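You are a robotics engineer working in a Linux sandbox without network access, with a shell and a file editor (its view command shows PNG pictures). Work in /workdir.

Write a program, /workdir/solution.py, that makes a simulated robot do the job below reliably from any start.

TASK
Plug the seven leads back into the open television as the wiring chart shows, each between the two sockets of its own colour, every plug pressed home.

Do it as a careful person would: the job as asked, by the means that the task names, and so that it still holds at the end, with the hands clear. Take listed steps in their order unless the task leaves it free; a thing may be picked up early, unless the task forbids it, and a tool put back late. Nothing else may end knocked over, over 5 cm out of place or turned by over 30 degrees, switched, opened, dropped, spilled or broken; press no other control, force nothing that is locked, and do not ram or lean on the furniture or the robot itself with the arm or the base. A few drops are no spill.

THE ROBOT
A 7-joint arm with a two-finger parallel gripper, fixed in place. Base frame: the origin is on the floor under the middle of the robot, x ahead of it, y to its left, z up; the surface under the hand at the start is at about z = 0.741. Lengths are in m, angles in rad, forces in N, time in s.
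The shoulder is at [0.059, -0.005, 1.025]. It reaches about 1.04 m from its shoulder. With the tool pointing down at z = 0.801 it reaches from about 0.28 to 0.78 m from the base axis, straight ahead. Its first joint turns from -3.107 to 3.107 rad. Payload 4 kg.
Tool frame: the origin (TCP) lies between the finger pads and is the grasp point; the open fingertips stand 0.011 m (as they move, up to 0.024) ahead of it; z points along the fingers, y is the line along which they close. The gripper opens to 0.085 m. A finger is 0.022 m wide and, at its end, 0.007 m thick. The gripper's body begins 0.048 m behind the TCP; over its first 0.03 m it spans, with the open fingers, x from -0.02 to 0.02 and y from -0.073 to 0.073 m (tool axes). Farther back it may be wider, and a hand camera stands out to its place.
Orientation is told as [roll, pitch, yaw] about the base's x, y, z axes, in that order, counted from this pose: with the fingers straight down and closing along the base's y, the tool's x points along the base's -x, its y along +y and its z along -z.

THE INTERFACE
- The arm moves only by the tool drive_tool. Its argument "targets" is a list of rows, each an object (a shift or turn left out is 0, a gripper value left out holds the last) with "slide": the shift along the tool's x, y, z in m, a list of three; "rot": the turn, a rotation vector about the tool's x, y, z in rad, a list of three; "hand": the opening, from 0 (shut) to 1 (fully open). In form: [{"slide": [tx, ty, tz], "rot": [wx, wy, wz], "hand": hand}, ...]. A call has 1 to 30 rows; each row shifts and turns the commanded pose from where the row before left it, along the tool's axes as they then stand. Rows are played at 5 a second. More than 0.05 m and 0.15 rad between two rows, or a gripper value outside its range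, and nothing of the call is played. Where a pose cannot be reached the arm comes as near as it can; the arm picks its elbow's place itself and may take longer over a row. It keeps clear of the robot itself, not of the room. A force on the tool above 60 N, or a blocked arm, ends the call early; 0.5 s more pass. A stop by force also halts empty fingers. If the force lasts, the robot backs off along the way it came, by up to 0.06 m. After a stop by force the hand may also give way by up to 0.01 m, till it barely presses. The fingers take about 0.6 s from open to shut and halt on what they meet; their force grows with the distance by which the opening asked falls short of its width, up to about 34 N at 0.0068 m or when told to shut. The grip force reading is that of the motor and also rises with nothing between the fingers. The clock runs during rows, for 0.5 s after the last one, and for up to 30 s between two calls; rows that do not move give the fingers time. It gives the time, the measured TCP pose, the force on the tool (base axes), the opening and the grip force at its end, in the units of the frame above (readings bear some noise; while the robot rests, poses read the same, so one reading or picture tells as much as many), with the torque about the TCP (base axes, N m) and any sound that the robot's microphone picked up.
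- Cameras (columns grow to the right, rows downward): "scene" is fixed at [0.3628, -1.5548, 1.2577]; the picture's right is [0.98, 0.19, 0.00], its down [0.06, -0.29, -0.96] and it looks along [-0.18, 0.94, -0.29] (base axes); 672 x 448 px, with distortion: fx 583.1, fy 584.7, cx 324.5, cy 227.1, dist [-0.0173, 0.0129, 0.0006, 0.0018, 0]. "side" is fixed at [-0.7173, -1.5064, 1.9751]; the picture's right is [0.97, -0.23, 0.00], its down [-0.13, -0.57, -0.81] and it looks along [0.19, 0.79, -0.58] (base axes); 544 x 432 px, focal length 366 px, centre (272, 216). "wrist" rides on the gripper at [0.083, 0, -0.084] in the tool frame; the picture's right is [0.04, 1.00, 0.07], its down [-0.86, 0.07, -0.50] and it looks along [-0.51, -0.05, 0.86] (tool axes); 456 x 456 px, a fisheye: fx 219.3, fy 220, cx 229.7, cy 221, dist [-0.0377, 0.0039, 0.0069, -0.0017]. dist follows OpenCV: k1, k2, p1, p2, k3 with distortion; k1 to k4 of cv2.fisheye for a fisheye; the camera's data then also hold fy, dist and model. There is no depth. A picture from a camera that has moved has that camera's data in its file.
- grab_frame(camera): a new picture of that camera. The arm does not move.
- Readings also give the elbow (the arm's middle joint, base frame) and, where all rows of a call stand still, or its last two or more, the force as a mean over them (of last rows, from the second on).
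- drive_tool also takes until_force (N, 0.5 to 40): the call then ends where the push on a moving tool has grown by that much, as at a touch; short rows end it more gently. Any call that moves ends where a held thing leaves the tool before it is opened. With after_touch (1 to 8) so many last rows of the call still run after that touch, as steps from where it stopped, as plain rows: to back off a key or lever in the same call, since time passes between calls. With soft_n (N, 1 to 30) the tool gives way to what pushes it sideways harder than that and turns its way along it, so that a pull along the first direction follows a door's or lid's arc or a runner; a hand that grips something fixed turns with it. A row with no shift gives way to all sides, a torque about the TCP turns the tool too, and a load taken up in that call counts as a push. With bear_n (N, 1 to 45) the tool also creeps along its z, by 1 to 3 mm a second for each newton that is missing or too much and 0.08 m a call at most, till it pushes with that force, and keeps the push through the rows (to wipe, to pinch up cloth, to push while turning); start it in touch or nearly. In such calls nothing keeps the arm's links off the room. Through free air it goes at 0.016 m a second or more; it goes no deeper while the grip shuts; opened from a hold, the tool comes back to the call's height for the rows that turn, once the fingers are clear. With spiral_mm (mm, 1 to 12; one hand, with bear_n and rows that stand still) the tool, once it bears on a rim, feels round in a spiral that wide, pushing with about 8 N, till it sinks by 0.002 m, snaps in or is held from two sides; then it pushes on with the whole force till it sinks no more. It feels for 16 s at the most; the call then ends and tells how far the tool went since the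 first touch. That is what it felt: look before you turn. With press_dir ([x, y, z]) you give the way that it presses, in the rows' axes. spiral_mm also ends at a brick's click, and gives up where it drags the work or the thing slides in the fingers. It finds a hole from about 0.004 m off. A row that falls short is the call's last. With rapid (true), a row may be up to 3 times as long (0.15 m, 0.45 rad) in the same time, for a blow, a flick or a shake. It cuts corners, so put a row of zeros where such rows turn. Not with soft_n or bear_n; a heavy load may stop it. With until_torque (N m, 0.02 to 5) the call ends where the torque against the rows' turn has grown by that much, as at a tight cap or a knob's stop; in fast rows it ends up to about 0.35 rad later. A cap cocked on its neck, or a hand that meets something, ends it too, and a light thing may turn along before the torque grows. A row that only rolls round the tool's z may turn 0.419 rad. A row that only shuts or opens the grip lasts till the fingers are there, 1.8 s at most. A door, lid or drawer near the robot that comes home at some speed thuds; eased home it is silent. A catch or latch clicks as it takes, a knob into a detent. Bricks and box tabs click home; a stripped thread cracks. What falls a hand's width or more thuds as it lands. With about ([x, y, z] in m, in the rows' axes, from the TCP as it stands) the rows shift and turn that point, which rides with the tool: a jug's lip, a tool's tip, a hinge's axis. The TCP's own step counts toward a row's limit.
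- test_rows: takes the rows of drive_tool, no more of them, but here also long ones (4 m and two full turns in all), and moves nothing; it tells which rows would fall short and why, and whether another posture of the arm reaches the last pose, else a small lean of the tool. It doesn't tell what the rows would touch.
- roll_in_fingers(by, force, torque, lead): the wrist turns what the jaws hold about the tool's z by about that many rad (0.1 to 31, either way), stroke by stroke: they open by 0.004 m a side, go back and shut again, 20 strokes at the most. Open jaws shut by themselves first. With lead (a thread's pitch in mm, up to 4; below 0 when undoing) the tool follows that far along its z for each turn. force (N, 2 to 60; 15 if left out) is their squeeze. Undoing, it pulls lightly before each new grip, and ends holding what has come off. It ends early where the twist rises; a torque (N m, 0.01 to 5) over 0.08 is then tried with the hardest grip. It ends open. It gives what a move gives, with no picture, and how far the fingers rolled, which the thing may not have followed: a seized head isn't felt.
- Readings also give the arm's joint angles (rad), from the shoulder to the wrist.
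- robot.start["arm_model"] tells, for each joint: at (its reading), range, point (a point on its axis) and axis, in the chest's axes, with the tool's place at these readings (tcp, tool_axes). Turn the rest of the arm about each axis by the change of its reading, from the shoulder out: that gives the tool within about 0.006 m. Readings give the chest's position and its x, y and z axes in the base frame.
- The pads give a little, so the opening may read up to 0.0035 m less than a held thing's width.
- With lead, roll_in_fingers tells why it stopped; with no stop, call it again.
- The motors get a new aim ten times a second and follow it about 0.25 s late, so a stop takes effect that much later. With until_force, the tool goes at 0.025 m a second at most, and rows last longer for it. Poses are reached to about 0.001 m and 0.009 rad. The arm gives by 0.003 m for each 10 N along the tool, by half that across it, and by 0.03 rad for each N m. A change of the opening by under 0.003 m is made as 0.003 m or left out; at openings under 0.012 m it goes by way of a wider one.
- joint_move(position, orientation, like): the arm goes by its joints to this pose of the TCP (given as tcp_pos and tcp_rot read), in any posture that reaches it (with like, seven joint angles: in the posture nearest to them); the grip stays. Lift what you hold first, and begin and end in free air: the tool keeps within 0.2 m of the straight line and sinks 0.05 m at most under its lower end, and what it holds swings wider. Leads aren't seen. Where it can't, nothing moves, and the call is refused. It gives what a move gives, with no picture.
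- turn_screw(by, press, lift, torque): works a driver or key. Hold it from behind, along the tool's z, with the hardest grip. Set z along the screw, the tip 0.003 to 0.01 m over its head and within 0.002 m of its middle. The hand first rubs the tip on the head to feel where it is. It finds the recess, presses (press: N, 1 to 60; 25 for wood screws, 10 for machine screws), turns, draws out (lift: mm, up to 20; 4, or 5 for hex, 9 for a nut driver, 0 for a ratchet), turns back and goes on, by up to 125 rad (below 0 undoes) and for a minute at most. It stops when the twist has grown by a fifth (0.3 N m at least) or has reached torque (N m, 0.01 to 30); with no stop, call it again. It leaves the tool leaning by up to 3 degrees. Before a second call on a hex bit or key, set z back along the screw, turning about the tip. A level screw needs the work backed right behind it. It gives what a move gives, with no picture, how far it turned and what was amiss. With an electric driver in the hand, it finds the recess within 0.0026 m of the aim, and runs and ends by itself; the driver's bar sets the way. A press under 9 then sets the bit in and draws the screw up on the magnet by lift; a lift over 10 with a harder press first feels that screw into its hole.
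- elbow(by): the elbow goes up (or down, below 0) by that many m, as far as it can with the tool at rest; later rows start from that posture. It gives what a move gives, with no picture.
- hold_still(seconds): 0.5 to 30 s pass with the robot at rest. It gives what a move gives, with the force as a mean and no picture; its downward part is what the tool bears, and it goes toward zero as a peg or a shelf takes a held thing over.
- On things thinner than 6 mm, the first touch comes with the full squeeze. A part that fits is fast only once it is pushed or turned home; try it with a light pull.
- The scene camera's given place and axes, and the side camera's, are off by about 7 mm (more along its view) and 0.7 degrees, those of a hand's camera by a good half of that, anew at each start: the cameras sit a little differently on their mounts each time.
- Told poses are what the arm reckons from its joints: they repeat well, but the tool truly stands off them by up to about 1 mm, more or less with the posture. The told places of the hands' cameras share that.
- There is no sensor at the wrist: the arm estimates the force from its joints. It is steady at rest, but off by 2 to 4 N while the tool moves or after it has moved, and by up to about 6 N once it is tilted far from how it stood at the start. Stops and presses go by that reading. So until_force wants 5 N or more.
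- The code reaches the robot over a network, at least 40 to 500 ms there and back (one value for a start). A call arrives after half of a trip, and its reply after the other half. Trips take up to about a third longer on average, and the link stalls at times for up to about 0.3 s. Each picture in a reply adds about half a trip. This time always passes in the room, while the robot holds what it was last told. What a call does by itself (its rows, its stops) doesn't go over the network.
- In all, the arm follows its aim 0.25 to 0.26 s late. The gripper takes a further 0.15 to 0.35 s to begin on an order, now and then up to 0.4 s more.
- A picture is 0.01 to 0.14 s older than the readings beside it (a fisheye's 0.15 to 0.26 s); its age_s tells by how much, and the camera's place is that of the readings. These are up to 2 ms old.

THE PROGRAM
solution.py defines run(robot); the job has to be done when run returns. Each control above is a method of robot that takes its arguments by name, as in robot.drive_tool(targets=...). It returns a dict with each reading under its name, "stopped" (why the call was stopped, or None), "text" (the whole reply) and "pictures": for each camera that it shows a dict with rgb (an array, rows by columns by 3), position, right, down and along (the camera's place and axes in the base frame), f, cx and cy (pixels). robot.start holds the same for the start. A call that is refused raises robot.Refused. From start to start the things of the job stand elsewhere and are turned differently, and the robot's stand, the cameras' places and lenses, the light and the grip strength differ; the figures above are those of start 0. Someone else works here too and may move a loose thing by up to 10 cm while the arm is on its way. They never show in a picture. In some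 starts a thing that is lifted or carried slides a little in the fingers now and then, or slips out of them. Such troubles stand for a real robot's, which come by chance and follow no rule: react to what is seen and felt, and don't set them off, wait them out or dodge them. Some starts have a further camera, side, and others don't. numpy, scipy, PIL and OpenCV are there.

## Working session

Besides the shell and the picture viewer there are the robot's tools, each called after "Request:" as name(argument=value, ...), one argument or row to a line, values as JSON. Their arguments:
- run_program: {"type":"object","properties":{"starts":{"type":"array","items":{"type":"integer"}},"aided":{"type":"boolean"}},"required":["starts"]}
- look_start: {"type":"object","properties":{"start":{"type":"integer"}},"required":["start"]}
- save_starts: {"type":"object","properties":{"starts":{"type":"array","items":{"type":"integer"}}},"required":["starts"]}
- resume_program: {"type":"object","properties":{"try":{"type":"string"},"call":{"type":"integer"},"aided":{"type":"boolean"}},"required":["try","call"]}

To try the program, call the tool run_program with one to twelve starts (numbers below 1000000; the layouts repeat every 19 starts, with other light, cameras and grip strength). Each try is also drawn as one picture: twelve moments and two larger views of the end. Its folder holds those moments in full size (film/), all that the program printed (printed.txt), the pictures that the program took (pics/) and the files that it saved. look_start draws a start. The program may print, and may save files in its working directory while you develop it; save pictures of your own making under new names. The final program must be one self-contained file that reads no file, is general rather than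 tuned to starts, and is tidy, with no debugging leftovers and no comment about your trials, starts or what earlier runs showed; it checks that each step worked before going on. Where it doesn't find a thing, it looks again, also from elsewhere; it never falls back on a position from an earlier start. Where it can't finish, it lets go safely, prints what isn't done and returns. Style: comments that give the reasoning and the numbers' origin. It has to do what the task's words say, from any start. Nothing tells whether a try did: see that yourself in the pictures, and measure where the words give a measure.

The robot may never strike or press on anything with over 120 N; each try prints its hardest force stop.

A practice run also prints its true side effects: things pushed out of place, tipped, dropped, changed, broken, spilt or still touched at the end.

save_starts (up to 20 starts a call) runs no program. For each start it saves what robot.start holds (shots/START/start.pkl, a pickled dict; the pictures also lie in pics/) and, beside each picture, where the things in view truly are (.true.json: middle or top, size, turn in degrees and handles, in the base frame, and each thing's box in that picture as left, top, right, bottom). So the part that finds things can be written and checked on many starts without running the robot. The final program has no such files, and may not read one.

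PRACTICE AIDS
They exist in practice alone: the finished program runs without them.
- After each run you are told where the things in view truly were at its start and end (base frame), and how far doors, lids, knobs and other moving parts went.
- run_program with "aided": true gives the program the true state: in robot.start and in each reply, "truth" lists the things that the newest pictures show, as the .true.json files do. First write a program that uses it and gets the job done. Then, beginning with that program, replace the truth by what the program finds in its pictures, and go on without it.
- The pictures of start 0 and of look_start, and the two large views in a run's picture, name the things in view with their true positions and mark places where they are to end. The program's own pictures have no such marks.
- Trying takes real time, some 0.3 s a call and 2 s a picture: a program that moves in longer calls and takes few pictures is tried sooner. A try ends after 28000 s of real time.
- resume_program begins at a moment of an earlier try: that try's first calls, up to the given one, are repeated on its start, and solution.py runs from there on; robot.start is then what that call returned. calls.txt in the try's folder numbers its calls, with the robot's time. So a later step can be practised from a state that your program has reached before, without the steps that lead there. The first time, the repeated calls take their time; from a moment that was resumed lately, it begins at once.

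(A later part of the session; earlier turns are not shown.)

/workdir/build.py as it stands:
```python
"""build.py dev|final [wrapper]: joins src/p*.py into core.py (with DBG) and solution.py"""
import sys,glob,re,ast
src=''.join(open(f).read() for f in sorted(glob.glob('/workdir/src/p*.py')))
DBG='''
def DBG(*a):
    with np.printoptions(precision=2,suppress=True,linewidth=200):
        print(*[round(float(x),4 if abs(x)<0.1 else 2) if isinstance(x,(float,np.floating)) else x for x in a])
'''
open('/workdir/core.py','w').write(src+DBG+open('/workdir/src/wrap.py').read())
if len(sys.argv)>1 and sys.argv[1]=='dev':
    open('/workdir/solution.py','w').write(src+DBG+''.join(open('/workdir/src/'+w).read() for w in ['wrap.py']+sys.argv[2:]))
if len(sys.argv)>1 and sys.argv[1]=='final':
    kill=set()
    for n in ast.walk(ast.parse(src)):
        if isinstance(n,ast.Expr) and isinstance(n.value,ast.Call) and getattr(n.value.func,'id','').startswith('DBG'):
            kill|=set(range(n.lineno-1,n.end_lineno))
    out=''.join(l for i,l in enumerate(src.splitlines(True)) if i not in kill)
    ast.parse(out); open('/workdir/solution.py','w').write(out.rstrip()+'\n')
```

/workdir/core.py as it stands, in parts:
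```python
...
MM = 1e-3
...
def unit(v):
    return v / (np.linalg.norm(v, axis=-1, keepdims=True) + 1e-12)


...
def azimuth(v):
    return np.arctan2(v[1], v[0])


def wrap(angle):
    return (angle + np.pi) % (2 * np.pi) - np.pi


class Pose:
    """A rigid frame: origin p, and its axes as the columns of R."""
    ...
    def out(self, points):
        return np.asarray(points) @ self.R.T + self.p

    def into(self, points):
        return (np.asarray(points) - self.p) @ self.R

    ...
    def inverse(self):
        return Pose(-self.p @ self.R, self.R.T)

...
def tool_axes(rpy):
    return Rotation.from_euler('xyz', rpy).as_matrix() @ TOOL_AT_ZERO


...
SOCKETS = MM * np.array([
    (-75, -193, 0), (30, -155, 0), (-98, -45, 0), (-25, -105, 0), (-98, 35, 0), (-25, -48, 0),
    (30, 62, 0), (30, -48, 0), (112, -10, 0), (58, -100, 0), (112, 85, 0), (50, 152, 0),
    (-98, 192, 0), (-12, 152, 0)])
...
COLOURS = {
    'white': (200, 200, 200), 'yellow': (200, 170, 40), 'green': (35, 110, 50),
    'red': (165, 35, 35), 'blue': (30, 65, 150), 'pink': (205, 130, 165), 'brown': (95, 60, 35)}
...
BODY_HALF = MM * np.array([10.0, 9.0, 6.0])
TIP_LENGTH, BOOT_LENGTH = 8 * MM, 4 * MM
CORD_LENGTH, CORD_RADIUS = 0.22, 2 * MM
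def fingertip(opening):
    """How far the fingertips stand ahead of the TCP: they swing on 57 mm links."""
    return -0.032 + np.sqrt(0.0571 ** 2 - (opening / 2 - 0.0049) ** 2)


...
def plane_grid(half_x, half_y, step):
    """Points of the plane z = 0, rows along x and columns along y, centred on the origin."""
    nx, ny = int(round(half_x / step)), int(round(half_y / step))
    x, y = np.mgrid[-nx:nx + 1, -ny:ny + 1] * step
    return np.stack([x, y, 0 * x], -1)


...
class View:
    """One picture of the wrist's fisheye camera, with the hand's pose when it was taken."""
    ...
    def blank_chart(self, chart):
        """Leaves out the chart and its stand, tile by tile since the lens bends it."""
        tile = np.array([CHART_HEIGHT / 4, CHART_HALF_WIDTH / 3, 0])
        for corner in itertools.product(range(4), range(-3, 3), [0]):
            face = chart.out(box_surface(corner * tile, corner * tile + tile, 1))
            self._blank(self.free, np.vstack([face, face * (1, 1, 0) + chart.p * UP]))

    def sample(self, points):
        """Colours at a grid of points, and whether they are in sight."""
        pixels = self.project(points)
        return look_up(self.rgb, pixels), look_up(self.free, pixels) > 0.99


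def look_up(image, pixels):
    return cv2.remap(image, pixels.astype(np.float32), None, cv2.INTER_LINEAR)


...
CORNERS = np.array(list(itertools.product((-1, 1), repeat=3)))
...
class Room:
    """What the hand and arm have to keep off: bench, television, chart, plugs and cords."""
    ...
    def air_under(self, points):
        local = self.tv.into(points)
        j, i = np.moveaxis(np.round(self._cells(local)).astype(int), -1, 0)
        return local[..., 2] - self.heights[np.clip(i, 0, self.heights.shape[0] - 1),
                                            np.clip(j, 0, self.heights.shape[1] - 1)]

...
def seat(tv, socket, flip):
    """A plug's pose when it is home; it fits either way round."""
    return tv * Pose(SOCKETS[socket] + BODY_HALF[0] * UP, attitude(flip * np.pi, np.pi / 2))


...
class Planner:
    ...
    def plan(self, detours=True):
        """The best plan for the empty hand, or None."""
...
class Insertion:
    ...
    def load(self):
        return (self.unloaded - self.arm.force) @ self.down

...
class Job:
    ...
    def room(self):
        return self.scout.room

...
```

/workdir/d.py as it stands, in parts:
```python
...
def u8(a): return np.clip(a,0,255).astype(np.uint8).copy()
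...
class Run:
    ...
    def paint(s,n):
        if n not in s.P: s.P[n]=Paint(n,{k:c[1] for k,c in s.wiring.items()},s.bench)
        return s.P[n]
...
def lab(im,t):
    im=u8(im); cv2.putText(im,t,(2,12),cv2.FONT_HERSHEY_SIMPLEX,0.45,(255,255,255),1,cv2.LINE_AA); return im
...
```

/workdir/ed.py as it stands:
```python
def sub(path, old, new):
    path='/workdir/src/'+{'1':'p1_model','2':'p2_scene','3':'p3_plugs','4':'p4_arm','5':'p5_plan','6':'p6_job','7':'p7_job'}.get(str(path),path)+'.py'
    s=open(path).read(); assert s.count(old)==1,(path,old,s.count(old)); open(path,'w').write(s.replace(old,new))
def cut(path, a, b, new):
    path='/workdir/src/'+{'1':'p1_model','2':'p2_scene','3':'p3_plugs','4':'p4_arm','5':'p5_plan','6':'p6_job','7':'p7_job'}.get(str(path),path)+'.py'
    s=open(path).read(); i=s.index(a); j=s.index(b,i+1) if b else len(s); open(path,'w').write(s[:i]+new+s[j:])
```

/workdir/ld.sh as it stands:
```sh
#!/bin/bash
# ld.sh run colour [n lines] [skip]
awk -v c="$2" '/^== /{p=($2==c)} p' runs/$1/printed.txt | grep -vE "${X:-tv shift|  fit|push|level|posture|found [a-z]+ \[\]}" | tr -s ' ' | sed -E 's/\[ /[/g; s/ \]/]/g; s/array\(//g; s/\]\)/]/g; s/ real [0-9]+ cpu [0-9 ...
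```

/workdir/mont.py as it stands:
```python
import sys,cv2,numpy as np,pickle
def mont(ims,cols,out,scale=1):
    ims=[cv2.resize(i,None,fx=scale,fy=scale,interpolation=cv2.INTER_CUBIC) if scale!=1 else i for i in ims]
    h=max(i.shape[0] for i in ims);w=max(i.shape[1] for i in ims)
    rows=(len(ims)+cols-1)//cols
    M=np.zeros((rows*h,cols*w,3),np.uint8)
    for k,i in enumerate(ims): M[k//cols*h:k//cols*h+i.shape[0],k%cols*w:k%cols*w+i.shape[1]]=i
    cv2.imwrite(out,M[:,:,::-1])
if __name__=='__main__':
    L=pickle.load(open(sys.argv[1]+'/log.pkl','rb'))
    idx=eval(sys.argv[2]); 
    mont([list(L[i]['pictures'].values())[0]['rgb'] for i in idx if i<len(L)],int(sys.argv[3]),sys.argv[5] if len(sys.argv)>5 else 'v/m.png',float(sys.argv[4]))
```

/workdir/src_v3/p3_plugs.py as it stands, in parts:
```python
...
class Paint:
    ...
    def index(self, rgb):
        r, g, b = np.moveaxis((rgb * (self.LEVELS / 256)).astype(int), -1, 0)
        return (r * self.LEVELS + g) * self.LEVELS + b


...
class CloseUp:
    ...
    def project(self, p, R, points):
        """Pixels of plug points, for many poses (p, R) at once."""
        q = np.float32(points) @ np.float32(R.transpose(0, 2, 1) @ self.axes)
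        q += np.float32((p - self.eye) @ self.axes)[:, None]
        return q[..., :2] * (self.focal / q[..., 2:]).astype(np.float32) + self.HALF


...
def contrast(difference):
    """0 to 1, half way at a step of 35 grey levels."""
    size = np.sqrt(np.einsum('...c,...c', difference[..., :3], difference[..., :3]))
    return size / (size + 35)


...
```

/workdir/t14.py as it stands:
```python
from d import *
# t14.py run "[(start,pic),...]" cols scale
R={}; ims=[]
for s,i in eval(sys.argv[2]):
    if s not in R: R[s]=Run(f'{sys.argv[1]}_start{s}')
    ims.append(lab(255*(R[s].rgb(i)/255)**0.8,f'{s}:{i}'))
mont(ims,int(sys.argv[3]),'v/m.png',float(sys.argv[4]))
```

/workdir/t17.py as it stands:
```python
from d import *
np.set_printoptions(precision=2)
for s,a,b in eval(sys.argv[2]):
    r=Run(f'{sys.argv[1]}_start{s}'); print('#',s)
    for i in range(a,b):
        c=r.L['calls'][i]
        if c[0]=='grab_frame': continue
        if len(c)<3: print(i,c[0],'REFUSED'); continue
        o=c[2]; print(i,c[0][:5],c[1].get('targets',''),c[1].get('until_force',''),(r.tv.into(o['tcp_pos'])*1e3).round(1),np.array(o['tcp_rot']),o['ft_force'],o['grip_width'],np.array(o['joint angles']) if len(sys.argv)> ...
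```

View /workdir/v/m.png

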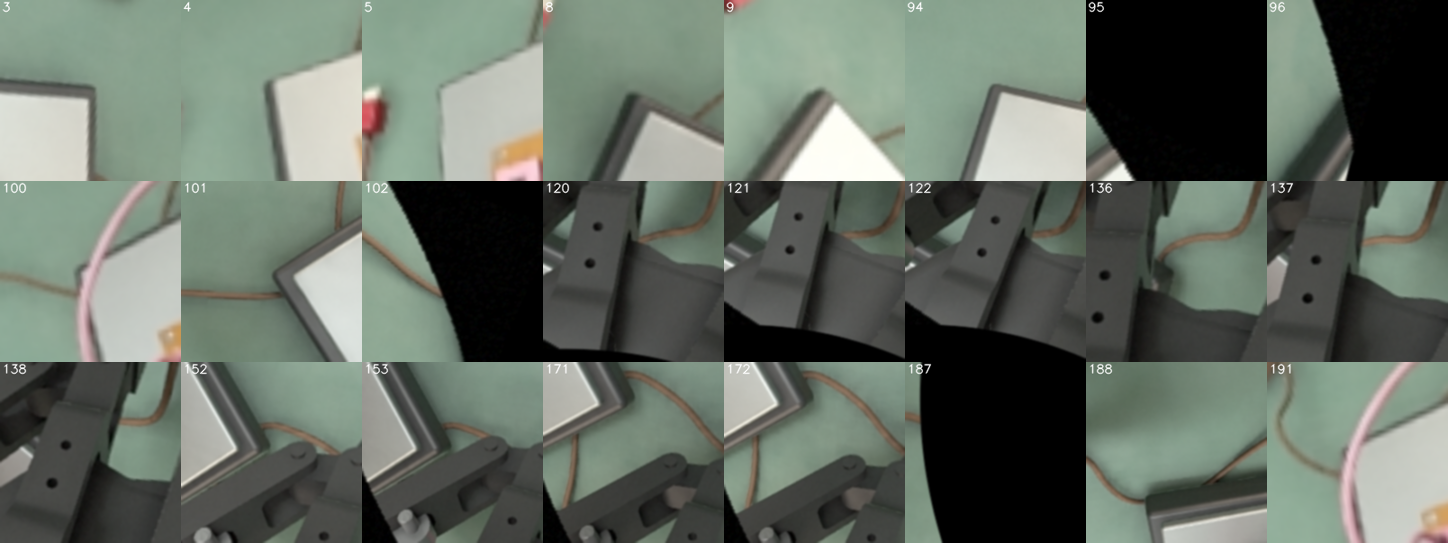

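```bash
cd /workdir; export OMP_NUM_THREADS=1 OPENBLAS_NUM_THREADS=1; cat > t29.py <<'EOF'
from d import *
rows=[]
for dname in sorted(glob.glob(f'runs/{sys.argv[1]}_start*')):
    r=Run(dname[5:]); calls=r.L['calls']; plan=None
    for k,e in enumerate(r.ev):
        if e['tag']=='plan': plan=e
        if e['tag']=='near' and (k+1==len(r.ev) or r.ev[k+1]['tag']!='near') and plan['socket'] is not None:
            st=r.L['pics'][e['pic']]['state']; tool=Pose(st['tcp_pos'],tool_axes(st['tcp_rot'])); h=tool.inverse()*e['plug']
            c=1 if plan['width']>0.015 else 2
            y=h.R[1]; skew=np.degrees(np.arctan2(abs(y[3-c]),abs(y[c]))); sw=np.degrees(np.arcsin(abs(y[0])))
            w=[round(calls[e['call']+j][2].get('grip_width',0)*1e3,1) for j in (0,1)]
            # depth of the two touching edges behind the fingertip plane
            pts=h.out(CORNERS*BODY_HALF); o=np.argsort((CORNERS*BODY_HALF*(0,1,1))@y)
            dep=[round((fingertip(0.02)-pts[o[s],2].mean())*1e3,1) for s in (slice(0,2),slice(6,8))]
            rows.append((c,round(skew),round(sw),min(dep),w,dname[-2:],e['name'][:3]))
rows.sort()
for x in rows:
    bad=abs(x[4][0]-(18,12)[x[0]-1])>0.5
    if x[1]>=13 or bad or x[0]==2: print(*x,'<<' if bad else '',end=' | ')
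print(len(rows))
EOF
python3 t29.py '01[12]'
```

```text
Traceback (most recent call last):
  File "/workdir/t29.py", line 4, in <module>
    r=Run(dname[5:]); calls=r.L['calls']; plan=None
  File "/workdir/d.py", line 37, in __init__
    e=s.ev[0]; s.tv,s.chart,s.mount,s.wiring,s.bench=e['tv'],e['chart'],e['mount'],e['wiring'],e['bench']; s.P={}
      ~~~~^^^
IndexError: list index out of range
```

Request:
save_starts(
  starts=[8,9,10,11,12,13,14,15,16,17,18],
)

```text
shots/8: start.pkl, pics/000_scene.true.json, pics/000_wrist.true.json, pics/000_side.true.json
shots/9: start.pkl, pics/000_scene.true.json, pics/000_wrist.true.json, pics/000_side.true.json
shots/10: start.pkl, pics/000_scene.true.json, pics/000_wrist.true.json, pics/000_side.true.json
shots/11: start.pkl, pics/000_scene.true.json, pics/000_wrist.true.json, pics/000_side.true.json
shots/12: start.pkl, pics/000_scene.true.json, pics/000_wrist.true.json, pics/000_side.true.json
shots/13: start.pkl, pics/000_scene.true.json, pics/000_wrist.true.json, pics/000_side.true.json
shots/14: start.pkl, pics/000_scene.true.json, pics/000_wrist.true.json, pics/000_side.true.json
shots/15: start.pkl, pics/000_scene.true.json, pics/000_wrist.true.json, pics/000_side.true.json
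shots/16: start.pkl, pics/000_scene.true.json, pics/000_wrist.true.json, pics/000_side.true.json
shots/17: start.pkl, pics/000_scene.true.json, pics/000_wrist.true.json, pics/000_side.true.json
shots/18: start.pkl, pics/000_scene.true.json, pics/000_wrist.true.json, pics/000_side.true.json
```

```bash
cd /workdir; export OMP_NUM_THREADS=1 OPENBLAS_NUM_THREADS=1; sed -i 's/^    r=Run(dname\[5:\]); calls/    try: r=Run(dname[5:])\n    except IndexError: continue\n    calls/' t29.py; python3 t29.py '01[12]' | sed 's/np.float64//g; s/[(),]//g'; python3 - <<'EOF'
from d import *
import json
ims=[]
for s in range(19):
    im=np.full((230,260,3),90,np.uint8); seen={}
    for cam in ('wrist','scene','side'):
        f=f'shots/{s}/pics/000_{cam}.true.json'
        if not os.path.exists(f): continue
        T=json.load(open(f)); T=T if isinstance(T,list) else T['things']
        for t in T:
            if t['name'].endswith(' lead'): seen[t['name']]=t
    S=pickle.load(open(f'shots/{s}/start.pkl','rb'))
    v=View(S['pictures']['wrist'],Pose(S['tcp_pos'],tool_axes(S['tcp_rot'])),S['grip_width'],np.zeros(6))
    g=plane_grid(0.345,0.6,0.004)[::-1,::-1]+(0.55,-0.08,0.75)
    rgb,ok=v.sample(g); im=u8(rgb*ok[...,None]*0.6+40)
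    for n,t in seen.items():
        c=np.array(t['corners']); px=np.stack([(g[0,0,1]-c[:,1])/0.004,(g[0,0,0]-c[:,0])/0.004],1)
        cv2.polylines(im,[(px*16).astype(np.int32)],True,tuple(min(255,1.4*x) for x in COLOURS[n.split()[0]]),1,cv2.LINE_AA,4)
    ims.append(lab(im,f'{s} {len(seen)}'))
mont(ims,5,'v/m.png',1)
EOF
```

```text
1 1 1 -3.8 [12.9 12.9] t0 red << | 1 2 14 -6.9 [18.8 18.8] 11 red << | 1 7 2 -4.3 [0.0 22.0] t8 whi << | 1 7 7 -11.7 [0.0 22.1] t6 gre << | 1 8 0 -4.7 [18.8 18.8] 23 red << | 1 11 2 -2.2 [0.0 22.0] 21 gre << | 1 11 3 -5.1 [19.4 19.4] t0 red << | 1 14 0 -2.7 [20.6 20.6] t8 whi << | 1 14 2 -1.5 [0.0 22.0] t8 whi << | 1 15 0 -3.0 [18.0 18.0] t3 blu  | 1 15 0 -1.2 [17.9 17.9] t6 red  | 1 15 1 -1.0 [21.3 21.3] t8 whi << | 1 15 1 0.4 [1.9 22.1] t6 bro << | 1 15 17 -6.5 [18.5 18.5] 10 gre  | 1 17 0 -5.2 [17.9 17.9] 26 yel  | 1 17 2 -6.3 [18.7 18.7] 26 yel << | 1 18 1 -4.8 [18.3 18.3] 26 yel  | 1 22 1 -0.1 [2.0 2.0] t9 blu << | 2 0 0 -8.3 [12.0 12.0] 19 bro  | 2 0 0 -1.5 [12.0 12.0] t3 red  | 2 0 2 -5.5 [12.0 12.0] 23 bro  | 2 1 0 -7.5 [12.1 12.1] t1 pin  | 2 1 0 -5.3 [12.1 12.1] t1 whi  | 2 1 0 -5.1 [12.0 12.0] t6 whi  | 2 1 1 -4.3 [12.0 12.0] t2 blu  | 2 1 1 -0.9 [12.0 12.0] 20 whi  | 2 1 1 1.3 [12.2 12.2] t0 pin  | 2 2 0 -7.7 [12.0 12.0] 24 bro  | 2 2 0 -4.2 [12.0 12.0] t2 bro  | 2 2 0 -4.0 [12.0 12.0] 10 whi  | 2 2 1 1.1 [12.1 12.1] t1 yel  | 2 2 2 -4.6 [12.4 12.4] t2 blu  | 2 2 3 -1.1 [12.0 12.0] 23 bro  | 2 6 0 -9.1 [12.0 12.0] t6 pin  | 2 6 4 2.6 [38.1 38.1] t1 blu << | 2 9 1 -5.1 [12.0 12.0] t2 red  | 2 12 1 -7.3 [0.0 22.0] t4 whi << | 2 14 0 -9.1 [12.0 12.0] t3 red  | 2 14 0 -8.9 [0.0 22.1] t2 whi << | 2 14 1 -10.9 [12.5 12.5] t5 pin  | 2 15 0 -3.8 [11.9 11.9] 11 bro  | 2 15 3 -9.3 [12.8 12.8] t2 pin << | 2 15 7 -5.3 [12.5 12.5] t0 bro  |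 2 16 0 -5.5 [12.0 12.0] 22 blu  | 2 16 9 -4.2 [13.2 13.2] t5 pin << | 2 17 1 -7.6 [12.1 12.1] t1 yel  | 2 18 0 1.8 [12.0 12.0] 23 bro  | 2 20 1 -7.9 [0.0 22.0] 23 whi << | 2 24 2 -3.4 [11.9 11.9] 11 blu  | 2 26 1 -9.1 [0.0 22.1] t6 bro << | 2 27 0 -1.6 [12.0 12.0] 23 blu  | 2 28 0 -5.3 [12.0 12.0] 21 whi  | 2 29 2 -8.7 [13.2 13.2] t2 pin << | 2 30 0 -4.2 [12.0 12.0] t9 pin  | 2 30 1 -3.9 [12.0 12.0] 24 blu  | 2 36 1 -0.3 [20.8 20.8] t9 pin << | 2 40 0 -2.1 [20.7 20.7] 24 blu << | 2 40 1 -7.4 [0.0 21.8] 26 whi << | 2 42 14 -4.8 [0.0 21.8] 26 blu << | 2 68 10 -5.7 [0.0 22.0] t8 whi << | 2 82 4 -5.8 [12.0 12.0] 19 bro  | 311
```

View /workdir/v/m.png

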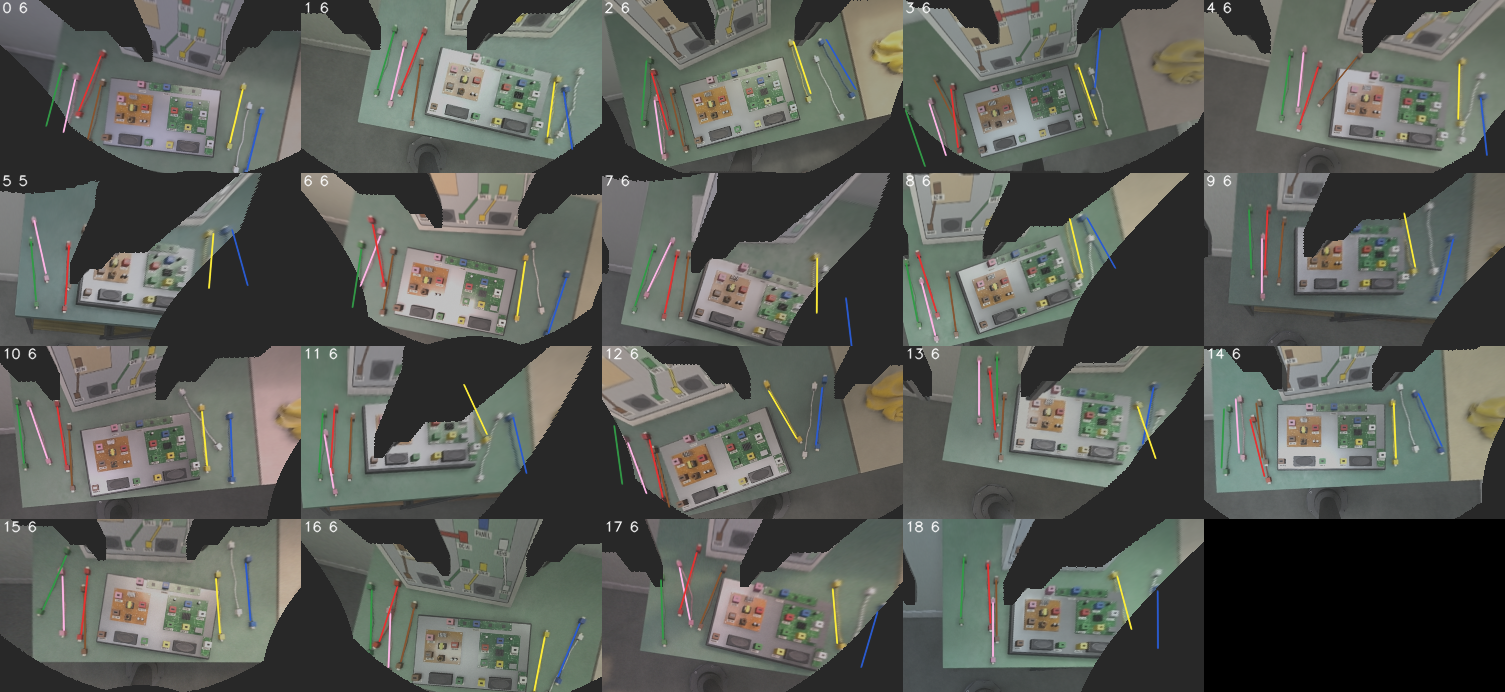

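```bash
cd /workdir; export OMP_NUM_THREADS=1 OPENBLAS_NUM_THREADS=1; cat >> src/p3_plugs.py <<'EOF'

# ---------------------------------------------------------------------------
# Following cords
# ---------------------------------------------------------------------------

# A cord is kept as points this far apart.
LINK = 0.01


def cord_evidence(views, paint, a, b):
    """How much the links from a to b look like a lead's cord, from 0 to 1.

    A cord has the paint along its middle and something else to both sides, in every view.
    """
    total, weights = 0.1 * 0.3, 0.1
    for view in views:
        first, last = view.project(a), view.project(b)
        distance = np.linalg.norm(b - view.camera.p, axis=-1)
        across = unit(last - first)[:, ::-1] * (1, -1) * (4.5 * MM * view.focal[0] / distance)[:, None]
        on = np.stack([first + share * (last - first) for share in (0.4, 0.9)])
        middle, left, right = (look_up(view.rgb, on + side * across) for side in (0, 1, -1))
        like = paint.any_face[paint.index(middle)] * np.minimum(
            contrast(2 * (middle - left)), contrast(2 * (middle - right)))
        weight = look_up(view.free, on)[1] * (0.25 / np.maximum(distance, 0.2)) ** 3
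        total, weights = total + weight * np.sqrt(like).mean(0), weights + weight
    return (total / weights) ** 2


def trace_cord(views, paint, air_under, plug, other=None):
    """A lead's cord from one plug on, to the other if that is known: (points, their evidence).

    Many courses are grown side by side, link by link, and the likeliest kept. So the trace gets
    across stretches where the cord is hidden or lies on its own colour.
    """
    random, kept, tries = np.random.default_rng(0), 250, 12
    boot = (-BODY_HALF[0] - BOOT_LENGTH, 0, 0)
    views = sorted(views, key=lambda view: np.linalg.norm(view.camera.p - plug.out((-0.1, 0, 0))))[:7]
    courses = plug.out([[np.add(boot, (LINK, 0, 0)), boot]])
    scores, evidence = np.zeros(1), np.ones((1, 1))
    for left in np.arange(CORD_LENGTH - LINK, -MM, -LINK):
        parent = np.arange(kept * tries) % len(courses)
        end = courses[parent, -1]
        ahead = unit(end - courses[parent, -2])
        way = unit(ahead + random.normal(size=end.shape) * random.uniform(0.05, 0.4, (len(end), 1)))
        point = end + LINK * way
        seen, air = cord_evidence(views, paint, end, point), air_under(point) - CORD_RADIUS
        # It bends unwillingly, is drawn down by its weight and cannot sink into the ground.
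        score = (scores[parent] + seen - 0.8 * ((way - ahead) ** 2).sum(1)
                 - 5 * np.clip(air, 0, 0.01) + 100 * np.minimum(air + MM, 0))
        if other:
            aim = other.out(np.subtract(boot, (min(left, LINK), 0, 0)))
            score -= 100 * np.maximum(np.linalg.norm(point - aim, axis=1) - max(left, LINK), 0)
        order = np.argsort(-score)
        _, first = np.unique(np.round(point[order] / (2 * MM)) @ (1, 1e3, 1e6), return_index=True)
        best = order[np.sort(first)[:kept]]
        scores, evidence = score[best], np.column_stack([evidence[parent[best]], seen[best]])
        courses = np.concatenate([courses[parent[best]], point[best, None]], 1)
    return courses[0, 1:], evidence[0]

EOF
python3 build.py; cat > t30.py <<'EOF'
from d import *
# t30.py run "[(start,[pics],name,socket)]"
ims=[]; R={}
for s,pics,n,k in eval(sys.argv[2]):
    if s not in R: R[s]=Run(f'{sys.argv[1]}_start{s}')
    r=R[s]; vs=[r.view(i) for i in pics]; room=Room(r.tv,r.chart)
    for v in vs: v.blank_chart(r.chart)
    def air(p): return np.where(r.tv.into(p)[:,0]<-0.15,np.abs(room.air_under(p)-0.002)+0.002,room.air_under(p))
    t=time.time(); c,e=trace_cord(vs,r.paint(n),air,seat(r.tv,k,0)); print(s,n,round(time.time()-t,1),''.join(str(int(x*9.9)) for x in e),(r.tv.into(c[[6,12,18,-1]])*1e3).round().astype(int).tolist())
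    vs.sort(key=lambda v:-look_up(v.free,v.project(c)[None]).sum()/np.linalg.norm(v.camera.p-c.mean(0)))
    for v in vs[:2]:
        px=v.project(c); m=(px.max(0)+px.min(0))/2; h=max(np.ptp(px,axis=0).max()/2+25,60); sc=130/h
        im=cv2.warpAffine(u8(v.rgb),np.array([[sc,0,130-m[0]*sc],[0,sc,130-m[1]*sc]]),(260,260))
        for q in (px-m)*sc+130: cv2.circle(im,(q*16).astype(int),20,(255,0,255),-1,cv2.LINE_AA,4)
        ims.append(lab(im,f'{s} {n}'))
mont(ims,6,'v/m.png',1)
EOF
grep -h "^== yellow 1" runs/012_start25/printed.txt runs/012_start9/printed.txt | cut -d' ' -f7 | tr '\n' ' '; grep -h "^== white 1" runs/012_start8/printed.txt | cut -d' ' -f7 | tr '\n' ' '; X="tv shift|  fit|push|level|posture|near|held|feel|width" ./ld.sh 012_start9 yellow 24;  X="tv shift|  fit|push|level|posture|near|held|feel|width|found" ./ld.sh 012_start25 yellow 8 11
```

```text
70 76 82 86 99 112 184 197 210 223 236 249 262 356 369 382 395 408 421 434 295 123 129 135 139 156 160 183 189 193 208 212 225 238 261 265 275 290 == yellow 0 t 755 pic 66 call 381
 found yellow [(0.68 [-128 -238 -34]]
 seen yellow 3 [[-125 -238 -33] [-128. -237 -33]] [[-177 0 -1]] ['T [-0.5 0.2 0.9] tilt 90']
 plan 193 plug [-128 -238] GROUND [-60 -390] w 12 slant -95 g 5.03 lean [-0.1 0.1] lying [188 -390] yaw -0.0531 orbit None
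slots {0: 4 1: 6 2: 5 3: 7 9: 5 10: 6 11: 7 13: 6 6: 2 8: 2 7: 1 12: 1}
== yellow 0 t 896 pic 85 call 453
 found yellow [(0.56 [265 -360 -29]]
 seen yellow 3 [[281 -331 -34] [264 -359 -29]] [[47 0 91]] ['T [0.5 0.9 0.3] tilt 90']
 found yellow [(0.32 [33 -350 -26]]
 seen yellow 3 [[36 -371 -32] [33 -350 -25]] [[153 -32 96]] ['T [-0.8 1.1 1.] tilt 123']
 plan 199 plug [33 -350] GROUND [-60 -390] w 12 slant -150 g 0.0 lean [-0.9 0.1] lying [188 -390] yaw 0.44 orbit None
== yellow 0 t 998 pic 94 call 493
 found yellow [(0.52 [176 -383 -29]]
 seen yellow 2 [[186 -389 -34] [176 -382 -29]] [[40 1 89]] ['T [1. 0.8 -0.9] tilt 90']
 found yellow [(0.5 [-62 -390 -28]]
 seen yellow 3 [[-62. -389 -23] [-62 -390 -28.]] [[170 -12 91]] ['T [-0.4 -0.1 1.3] tilt 102']
 plan 233 plug [-62 -390] GROUND [-60 -300] w 12 slant -120 g 0.0 lean [-0.5 0.2] lying [188 -300] yaw 0.16 orbit None
== yellow 0 t 1085 pic 103 call 531
 found white [(0.6 [210 -290 -33]]
 found yellow []
 seen yellow 3 [[188. -300. -34]] [] []
yellow lead: its plug is not where it was expected
== yellow 0 t 1111 pic 107 call 545
 found white [(0.69 [-48 -318 -33]]
== yellow 1 t 942 pic 82 call 499
 seen yellow 3 [[-84 -184 11] [-90 -224. -18]] [[-81 28 2]] ['']
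yellow lead: there is no way to take its plug
== yellow 1 t 956 pic 86 call 511
 seen yellow 3 [[-90. -223 -18] [-89 -224 -19.]] [[-80 29 4]] ['']
yellow lead: there is no way to take its plug
== yellow 1 t 1027 pic 99 call 558
 seen yellow 3 [[-90. -223 -17] [-89 -224 -19.]] [[-80 29 5]] ['']
```

```bash
cd /workdir; export OMP_NUM_THREADS=1 OPENBLAS_NUM_THREADS=1; python3 t30.py 012 "[(21,range(34,44),'green',5),(22,range(79,83),'yellow',3),(25,range(82,86),'yellow',2),(26,range(200,210),'yellow',3),(8,range(139,149),'white',1),(8,range(123,127),'white',1),(21,range(20,24),'green',5),(22,range(83,89),'red',7),(22,range(83,89),'green',5)]"; cp v/m.png v/m1.png; python3 t14.py 012 "[(9,66),(9,76),(9,77),(9,85)]" 4 0.8;  grep "^==" runs/012_start9/printed.txt | head -22 | cut -d' ' -f2,3,7 | tr '\n' ';'
```

```text
21 green 0.5 94226332124542011200000 [[-16, -65, 80], [-24, -88, 134], [-26, -108, 190], [-23, -124, 227]]
22 yellow 0.4 96666777778877787778778 [[-38, -90, 80], [-33, -68, 134], [-32, -45, 190], [-33, -29, 226]]
25 yellow 0.4 97577467878778877778777 [[-126, -79, 35], [-125, -128, 17], [-102, -180, -1], [-92, -217, -11]]
26 yellow 0.5 94321122110000000000011 [[-17, -123, 80], [-10, -138, 138], [0, -156, 194], [5, -168, 231]]
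8 white 0.4 96556542212364335533332 [[2, -146, 74], [-28, -124, 118], [-24, -94, 169], [-23, -70, 201]]
8 white 0.1 96567766456777764777777 [[-15, -173, 30], [-31, -222, 2], [-25, -272, -30], [-6, -307, -31]]
21 green 0.1 95456442115644444444400 [[-39, -87, 65], [-58, -137, 91], [-71, -184, 126], [-82, -218, 142]]
22 red 0.5 96255665665563564300000 [[19, -4, 51], [26, 54, 43], [47, 78, -4], [81, 98, -11]]
22 green 0.4 95365555455777764666566 [[-67, -45, 62], [-103, -19, 98], [-103, 25, 72], [-99, 37, 34]]
green 0 12;green 1 20;red 0 28;red 1 36;blue 0 44;blue 1 52;yellow 0 66;yellow 0 85;yellow 0 94;yellow 0 103;yellow 0 107;yellow 0 113;yellow 0 122;pink 0 131;pink 1 140;pink 1 148;brown 0 156;brown 1 164;white 0 172;white 1 180;blue 1 196;blue 1 211;
```

View /workdir/v/m1.png

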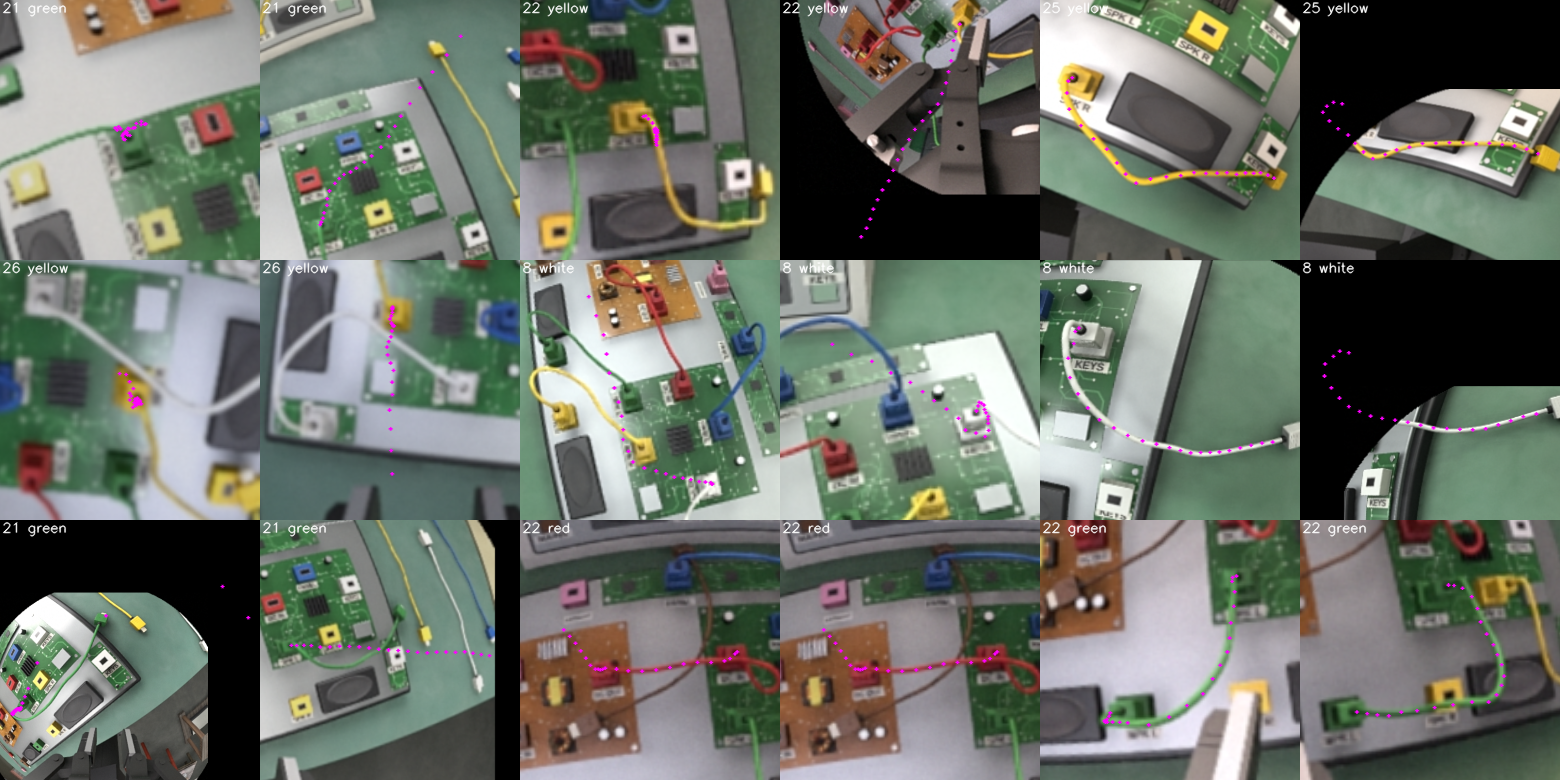

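View /workdir/v/m.png

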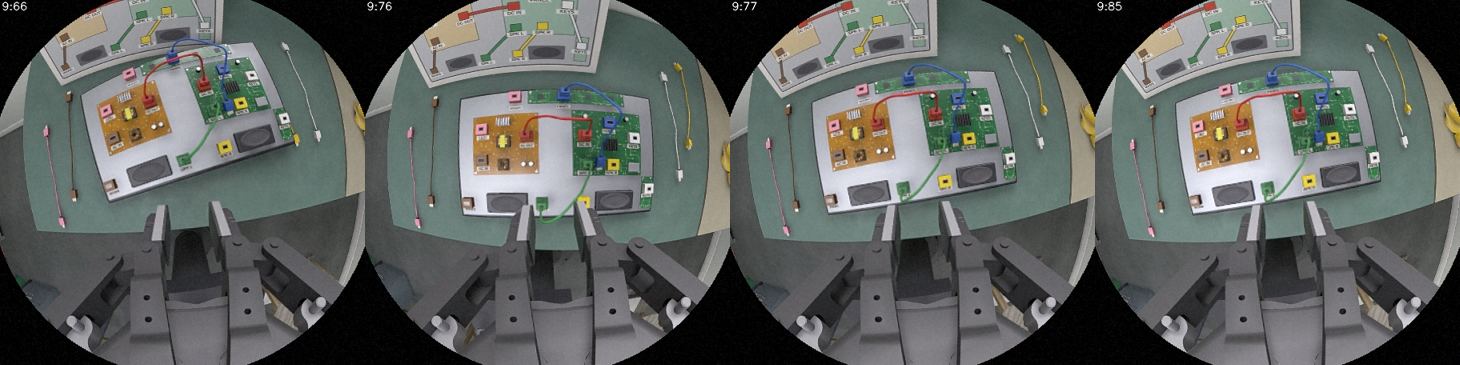

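```bash
cd /workdir; export OMP_NUM_THREADS=1 OPENBLAS_NUM_THREADS=1; X="tv shift|  fit|push|level|posture|near|held|feel|width|found" ./ld.sh 012_start9 blue 12 4 | sed 's/stopped in row//; s/: the force.*change//'; grep -c -E "snag" runs/012_start*/printed.txt | tr '\n' ' ' | sed 's/runs.012_//g; s/.printed.txt//g';  python3 t14.py 012 "[(9,59),(9,60),(9,61),(9,62),(9,63),(9,64),(9,65),(9,66)]" 4 0.8; python3 t17.py 012 "[(9,357,381)]" | grep -v "drive 1 " | cut -c1-110
```

```text
== blue 1 t 644 pic 52 call 308
 seen blue 3 [[30 -263 -31] [11 -268 -29]] [[-72 22 2]] ['T [-0.2 -0.1 0.6] tilt 69']
 plan 3.58 plug [11 -269] socket [112 -10] w 18 slant 30 g 1.19 lean [-0.5 0.] lying None yaw 4.43 orbit 2.92
 snag 0.03 0  2d by [-0.4 0.9 -1.9] [0.09 -0.01 0.05]
 snag 0.08 0  1d by [0.8 0.5 -3.] [0.09 -0.01 0.05]
 snag 0 -1.5  1d by [1.3 1.8 -4.3] [0.09 -0.01 0.05]
 snag -0.08 0  1d by [0.2 0.4 -4.3] [0.09 -0.01 0.05]
 snag 0 -3  1d by [0.9 0.9 -4.6] [0.09 -0.01 0.05]
 forced out
== blue 1 t 2113 pic 196 call 1033
 seen blue 3 [[-19 -81 -1.7] [-19 -77 0.9]] [[178 32 -8]] ['T [-0.5 -0.3 -0.4] tilt 60']
 plan 185 plug [-19 -78] GROUND [97 -179] w 4 slant -64 g 4.2 lean [-0. -0.] lying None yaw 1.52 orbit 0.93
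start10:0 start11:0 start19:0 start20:0 start21:7 start22:0 start23:0 start24:0 start25:0 start26:0 start8:0 start9:5 # 9
363 drive 2  [ 95.9 -10.5  30.5] [ 0.   -0.61  0.  ] [-2.1, 0.4, 0.7] 0.0279   
364 drive 12 8 [ 87.2 -10.3  46.3] [ 0.01 -0.6  -0.  ] [-0.4, 0.9, -1.9] 0.0276  stopped in row 2: the force o
367 drive 9 8 [ 87. -10.  48.] [ 0.02 -0.61 -0.  ] [0.8, 0.5, -3.0] 0.0276  stopped in row 1: the force on 
370 drive 28 8 [86.9 -9.6 48.9] [ 0.03 -0.61 -0.01] [1.3, 1.8, -4.3] 0.0276  stopped in row 1: the force on 
373 drive 12 8 [ 87.2 -10.6  49.1] [ 0.02 -0.6  -0.01] [0.2, 0.4, -4.3] 0.0276  stopped in row 1: the force on
376 drive 30 8 [ 87.1 -10.   49.3] [ 0.03 -0.61 -0.01] [0.9, 0.9, -4.6] 0.0276  stopped in row 1: the force on
380 drive 4  [ 82.8  -3.7 192.9] [ 0.01 -0.21 -0.01] [-3.6, 3.1, -26.9] 0.026   
```

View /workdir/v/m.png

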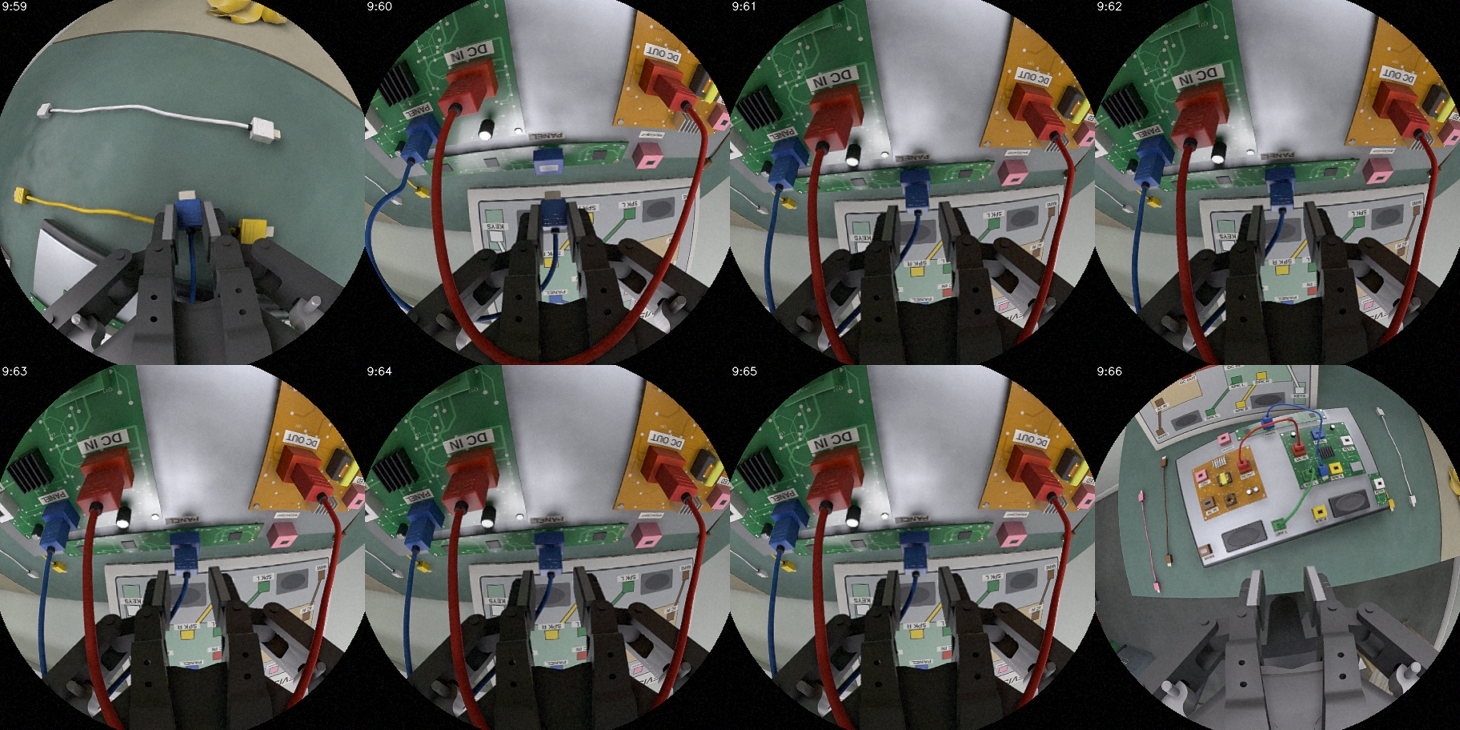

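```bash
cd /workdir; export OMP_NUM_THREADS=1 OPENBLAS_NUM_THREADS=1; grep -B14 -m1 snag runs/012_start21/printed.txt | grep -E "plan|==" | cut -c1-170; grep -E "^==|plan|snag|forced" runs/012_start21/printed.txt | grep -B2 -A1 snag | sed 's/stopped in row//; s/: the force.*change//' | tr -s ' ' | cut -c1-140; cat > t31.py <<'EOF'
from d import *
rows=[]
for dname in sorted(glob.glob(f'runs/{sys.argv[1]}_start*')):
    r=Run(dname[5:]); calls=r.L['calls']; plan=None
    for k,e in enumerate(r.ev):
        if e['tag']=='plan': plan=e
        if e['tag']=='near': name,seated=e['name'],e['seated']
        if e['tag']=='pushed' and e['snapped'] and seated:
            z=e['pose'].R[:,2]; a=r.tv.out(SOCKETS[seated[0]])-plan['home'].p
            psi=abs(np.degrees(wrap(azimuth(a)-azimuth(z))))
            sn=k+1<len(r.ev) and r.ev[k+1]['tag']=='snag'
            h=plan['held']; rows.append((round(psi/10)*10,name[:3],round(np.degrees(np.arctan2(h.R[0,0],h.R[2,0]))),'SNAG' if sn else ''))
for p in sorted({x[0] for x in rows}): print(p,' '.join(f'{n}{s}{g}' for q,n,s,g in sorted(rows) if q==p))
EOF
python3 t31.py 012
```

```text
   plan 30.05 plug [  -6 -161] GROUND [  82 -138] w 12 slant -63 g 9.96 lean [-0.4 -0.1] lying None yaw 0.79 orbit 0.77
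   plan none
 plan 30.05 plug [ -6 -161] GROUND [ 82 -138] w 12 slant -63 g 9.96 lean [-0.4 -0.1] lying None yaw 0.79 orbit 0.77
 plan none
 snag 0.03 0 10d b [ 1.4 -4.9 -1.1] [ 0.02 -0.13 0.12]
 snag 0.08 0 10d b [ 1.8 -2.7 -3.4] [ 0.02 -0.12 0.11]
== green 1 t 2514.3 pic 243 call 1205 real 3014 cpu 327
--
== green 1 t 3261.2 pic 349 call 1575 real 3612 cpu 480
 plan 8.47 plug [-87 35] socket [-98 35] w 18 slant 36 g 1.55 lean [ 0.6 -0. ] lying None yaw 1.59 orbit 0.17
 snag 0.03 0 2d by [ 4. -1.5 -1.2] [-0.1 0.07 0.04]
 snag 0.08 0 1d by [ 5.5 -0.3 -3.3] [-0.1 0.07 0.04]
 snag 0 1.5 1d by [ 5.3 -1.5 -5.2] [-0.1 0.07 0.05]
 snag 0 -1.5 1d by [ 5.9 -2.5 -5.6] [-0.1 0.07 0.05]
 snag -0.08 0 1d by [ 3.9 -1.4 -3.9] [-0.1 0.07 0.05]
 forced out
20 whi18 whi30 whi30 yel18
30 blu33 blu36 blu39 blu45
40 whi30 whi36 yel18 yel33
50 gre18 gre18 pin24 pin27 pin36
60 blu18 blu21 blu27 blu36 bro42
70 bro-54 whi42
80 blu36
90 red30 red30 red33 red33 red36 red36 red36 red39 red42 red42 red43 red48
110 whi24 whi30
120 blu27 blu27 blu27 blu30SNAG bro-45
130 gre-57 gre-48 gre-45 gre-45 gre-45 gre21 gre30 gre36 gre39 pin24 pin24 pin24 pin24 pin27 pin27 pin36 pin39
140 pin42 yel-45 yel-45 yel-45 yel-45 yel-45 yel-45
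150 bro-45
160 bro-45 bro-45 bro-45 bro30 bro36 whi30 whi30 whi33 whi36
180 bro33
```

```bash
cd /workdir; export OMP_NUM_THREADS=1 OPENBLAS_NUM_THREADS=1; python3 - <<'EOF'
from ed import *
cut(3,"    total, weights = 0.1 * 0.3, 0.1\n","def trace_cord",'''    total, weights = 0.2, 0.6       # where no view tells, a little evidence is granted
    for view in views:
        first, last = view.project(a), view.project(b)
        ray = b - view.camera.p
        reach = 4.5 * MM * view.focal[0] / np.linalg.norm(ray, axis=1, keepdims=True)
        across = unit(last - first)[:, ::-1] * (1, -1) * reach
        on = np.stack([first + share * (last - first) for share in (0.4, 0.9)])
        middle, left, right = (look_up(view.rgb, on + side * across) for side in (0, 1, -1))
        like = paint.any_face[paint.index(middle)] * np.minimum(
            contrast(2 * (middle - left)), contrast(2 * (middle - right)))
        # A link that points at the camera shows nothing of itself.
        weight = look_up(view.free, on)[1] * (1 - (unit(ray) * unit(b - a)).sum(1) ** 2)
        total, weights = total + weight * np.sqrt(like).mean(0), weights + weight
    return (total / weights) ** 2


''')
sub(3,'''        score = (scores[parent] + seen - 0.8 * ((way - ahead) ** 2).sum(1)
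                 - 5 * np.clip(air, 0, 0.01) + 100 * np.minimum(air + MM, 0))''','''        score = (scores[parent] + seen - 0.4 * ((way - ahead) ** 2).sum(1)
                 - np.interp(air, (-0.05, -MM, 0, 0.01, 0.08, 0.3), (5, 0, 0, 0.03, 0.1, 1.2)))''')
sub(3,"random.uniform(0.05, 0.4,","random.uniform(0.05, 0.5,")
EOF
python3 build.py;  python3 t30.py 012 "[(21,range(34,44),'green',5),(22,range(79,83),'yellow',3),(25,range(82,86),'yellow',2),(26,range(200,210),'yellow',3),(8,range(139,149),'white',1),(8,range(123,127),'white',1),(21,range(20,24),'green',5),(21,range(60,70),'green',5),(9,range(196,206),'blue',8)]"
```

```text
21 green 0.5 93243222221233222300043 [[-14, -93, 45], [-12, -145, 18], [23, -174, -10], [63, -169, -7]]
22 yellow 0.4 93224666666555666663555 [[-77, -117, 32], [-108, -159, 10], [-117, -213, -11], [-91, -227, -23]]
25 yellow 0.4 93345456665665555665645 [[-132, -85, 30], [-120, -136, 15], [-99, -190, 0], [-82, -222, -13]]
26 yellow 0.4 93000000000000000000000 [[-32, -79, 74], [-29, -31, 46], [-28, -2, -7], [-13, 33, -13]]
8 white 0.4 93334333334565554544445 [[-6, -187, 29], [8, -227, -4], [55, -256, -25], [89, -275, -30]]
8 white 0.1 93244444333345554566666 [[-16, -176, 32], [-31, -220, -3], [-24, -273, -27], [-6, -308, -28]]
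21 green 0.1 90034555555555556555565 [[-58, -81, 39], [-62, -135, 19], [-51, -188, -4], [-30, -219, -14]]
21 green 0.1 92243332113345434433333 [[-71, -43, 38], [-127, -51, 25], [-171, -47, -13], [-199, -41, -40]]
9 blue 0.5 90000000122455541245422 [[108, -49, 66], [103, -101, 75], [61, -128, 69], [39, -118, 38]]
```

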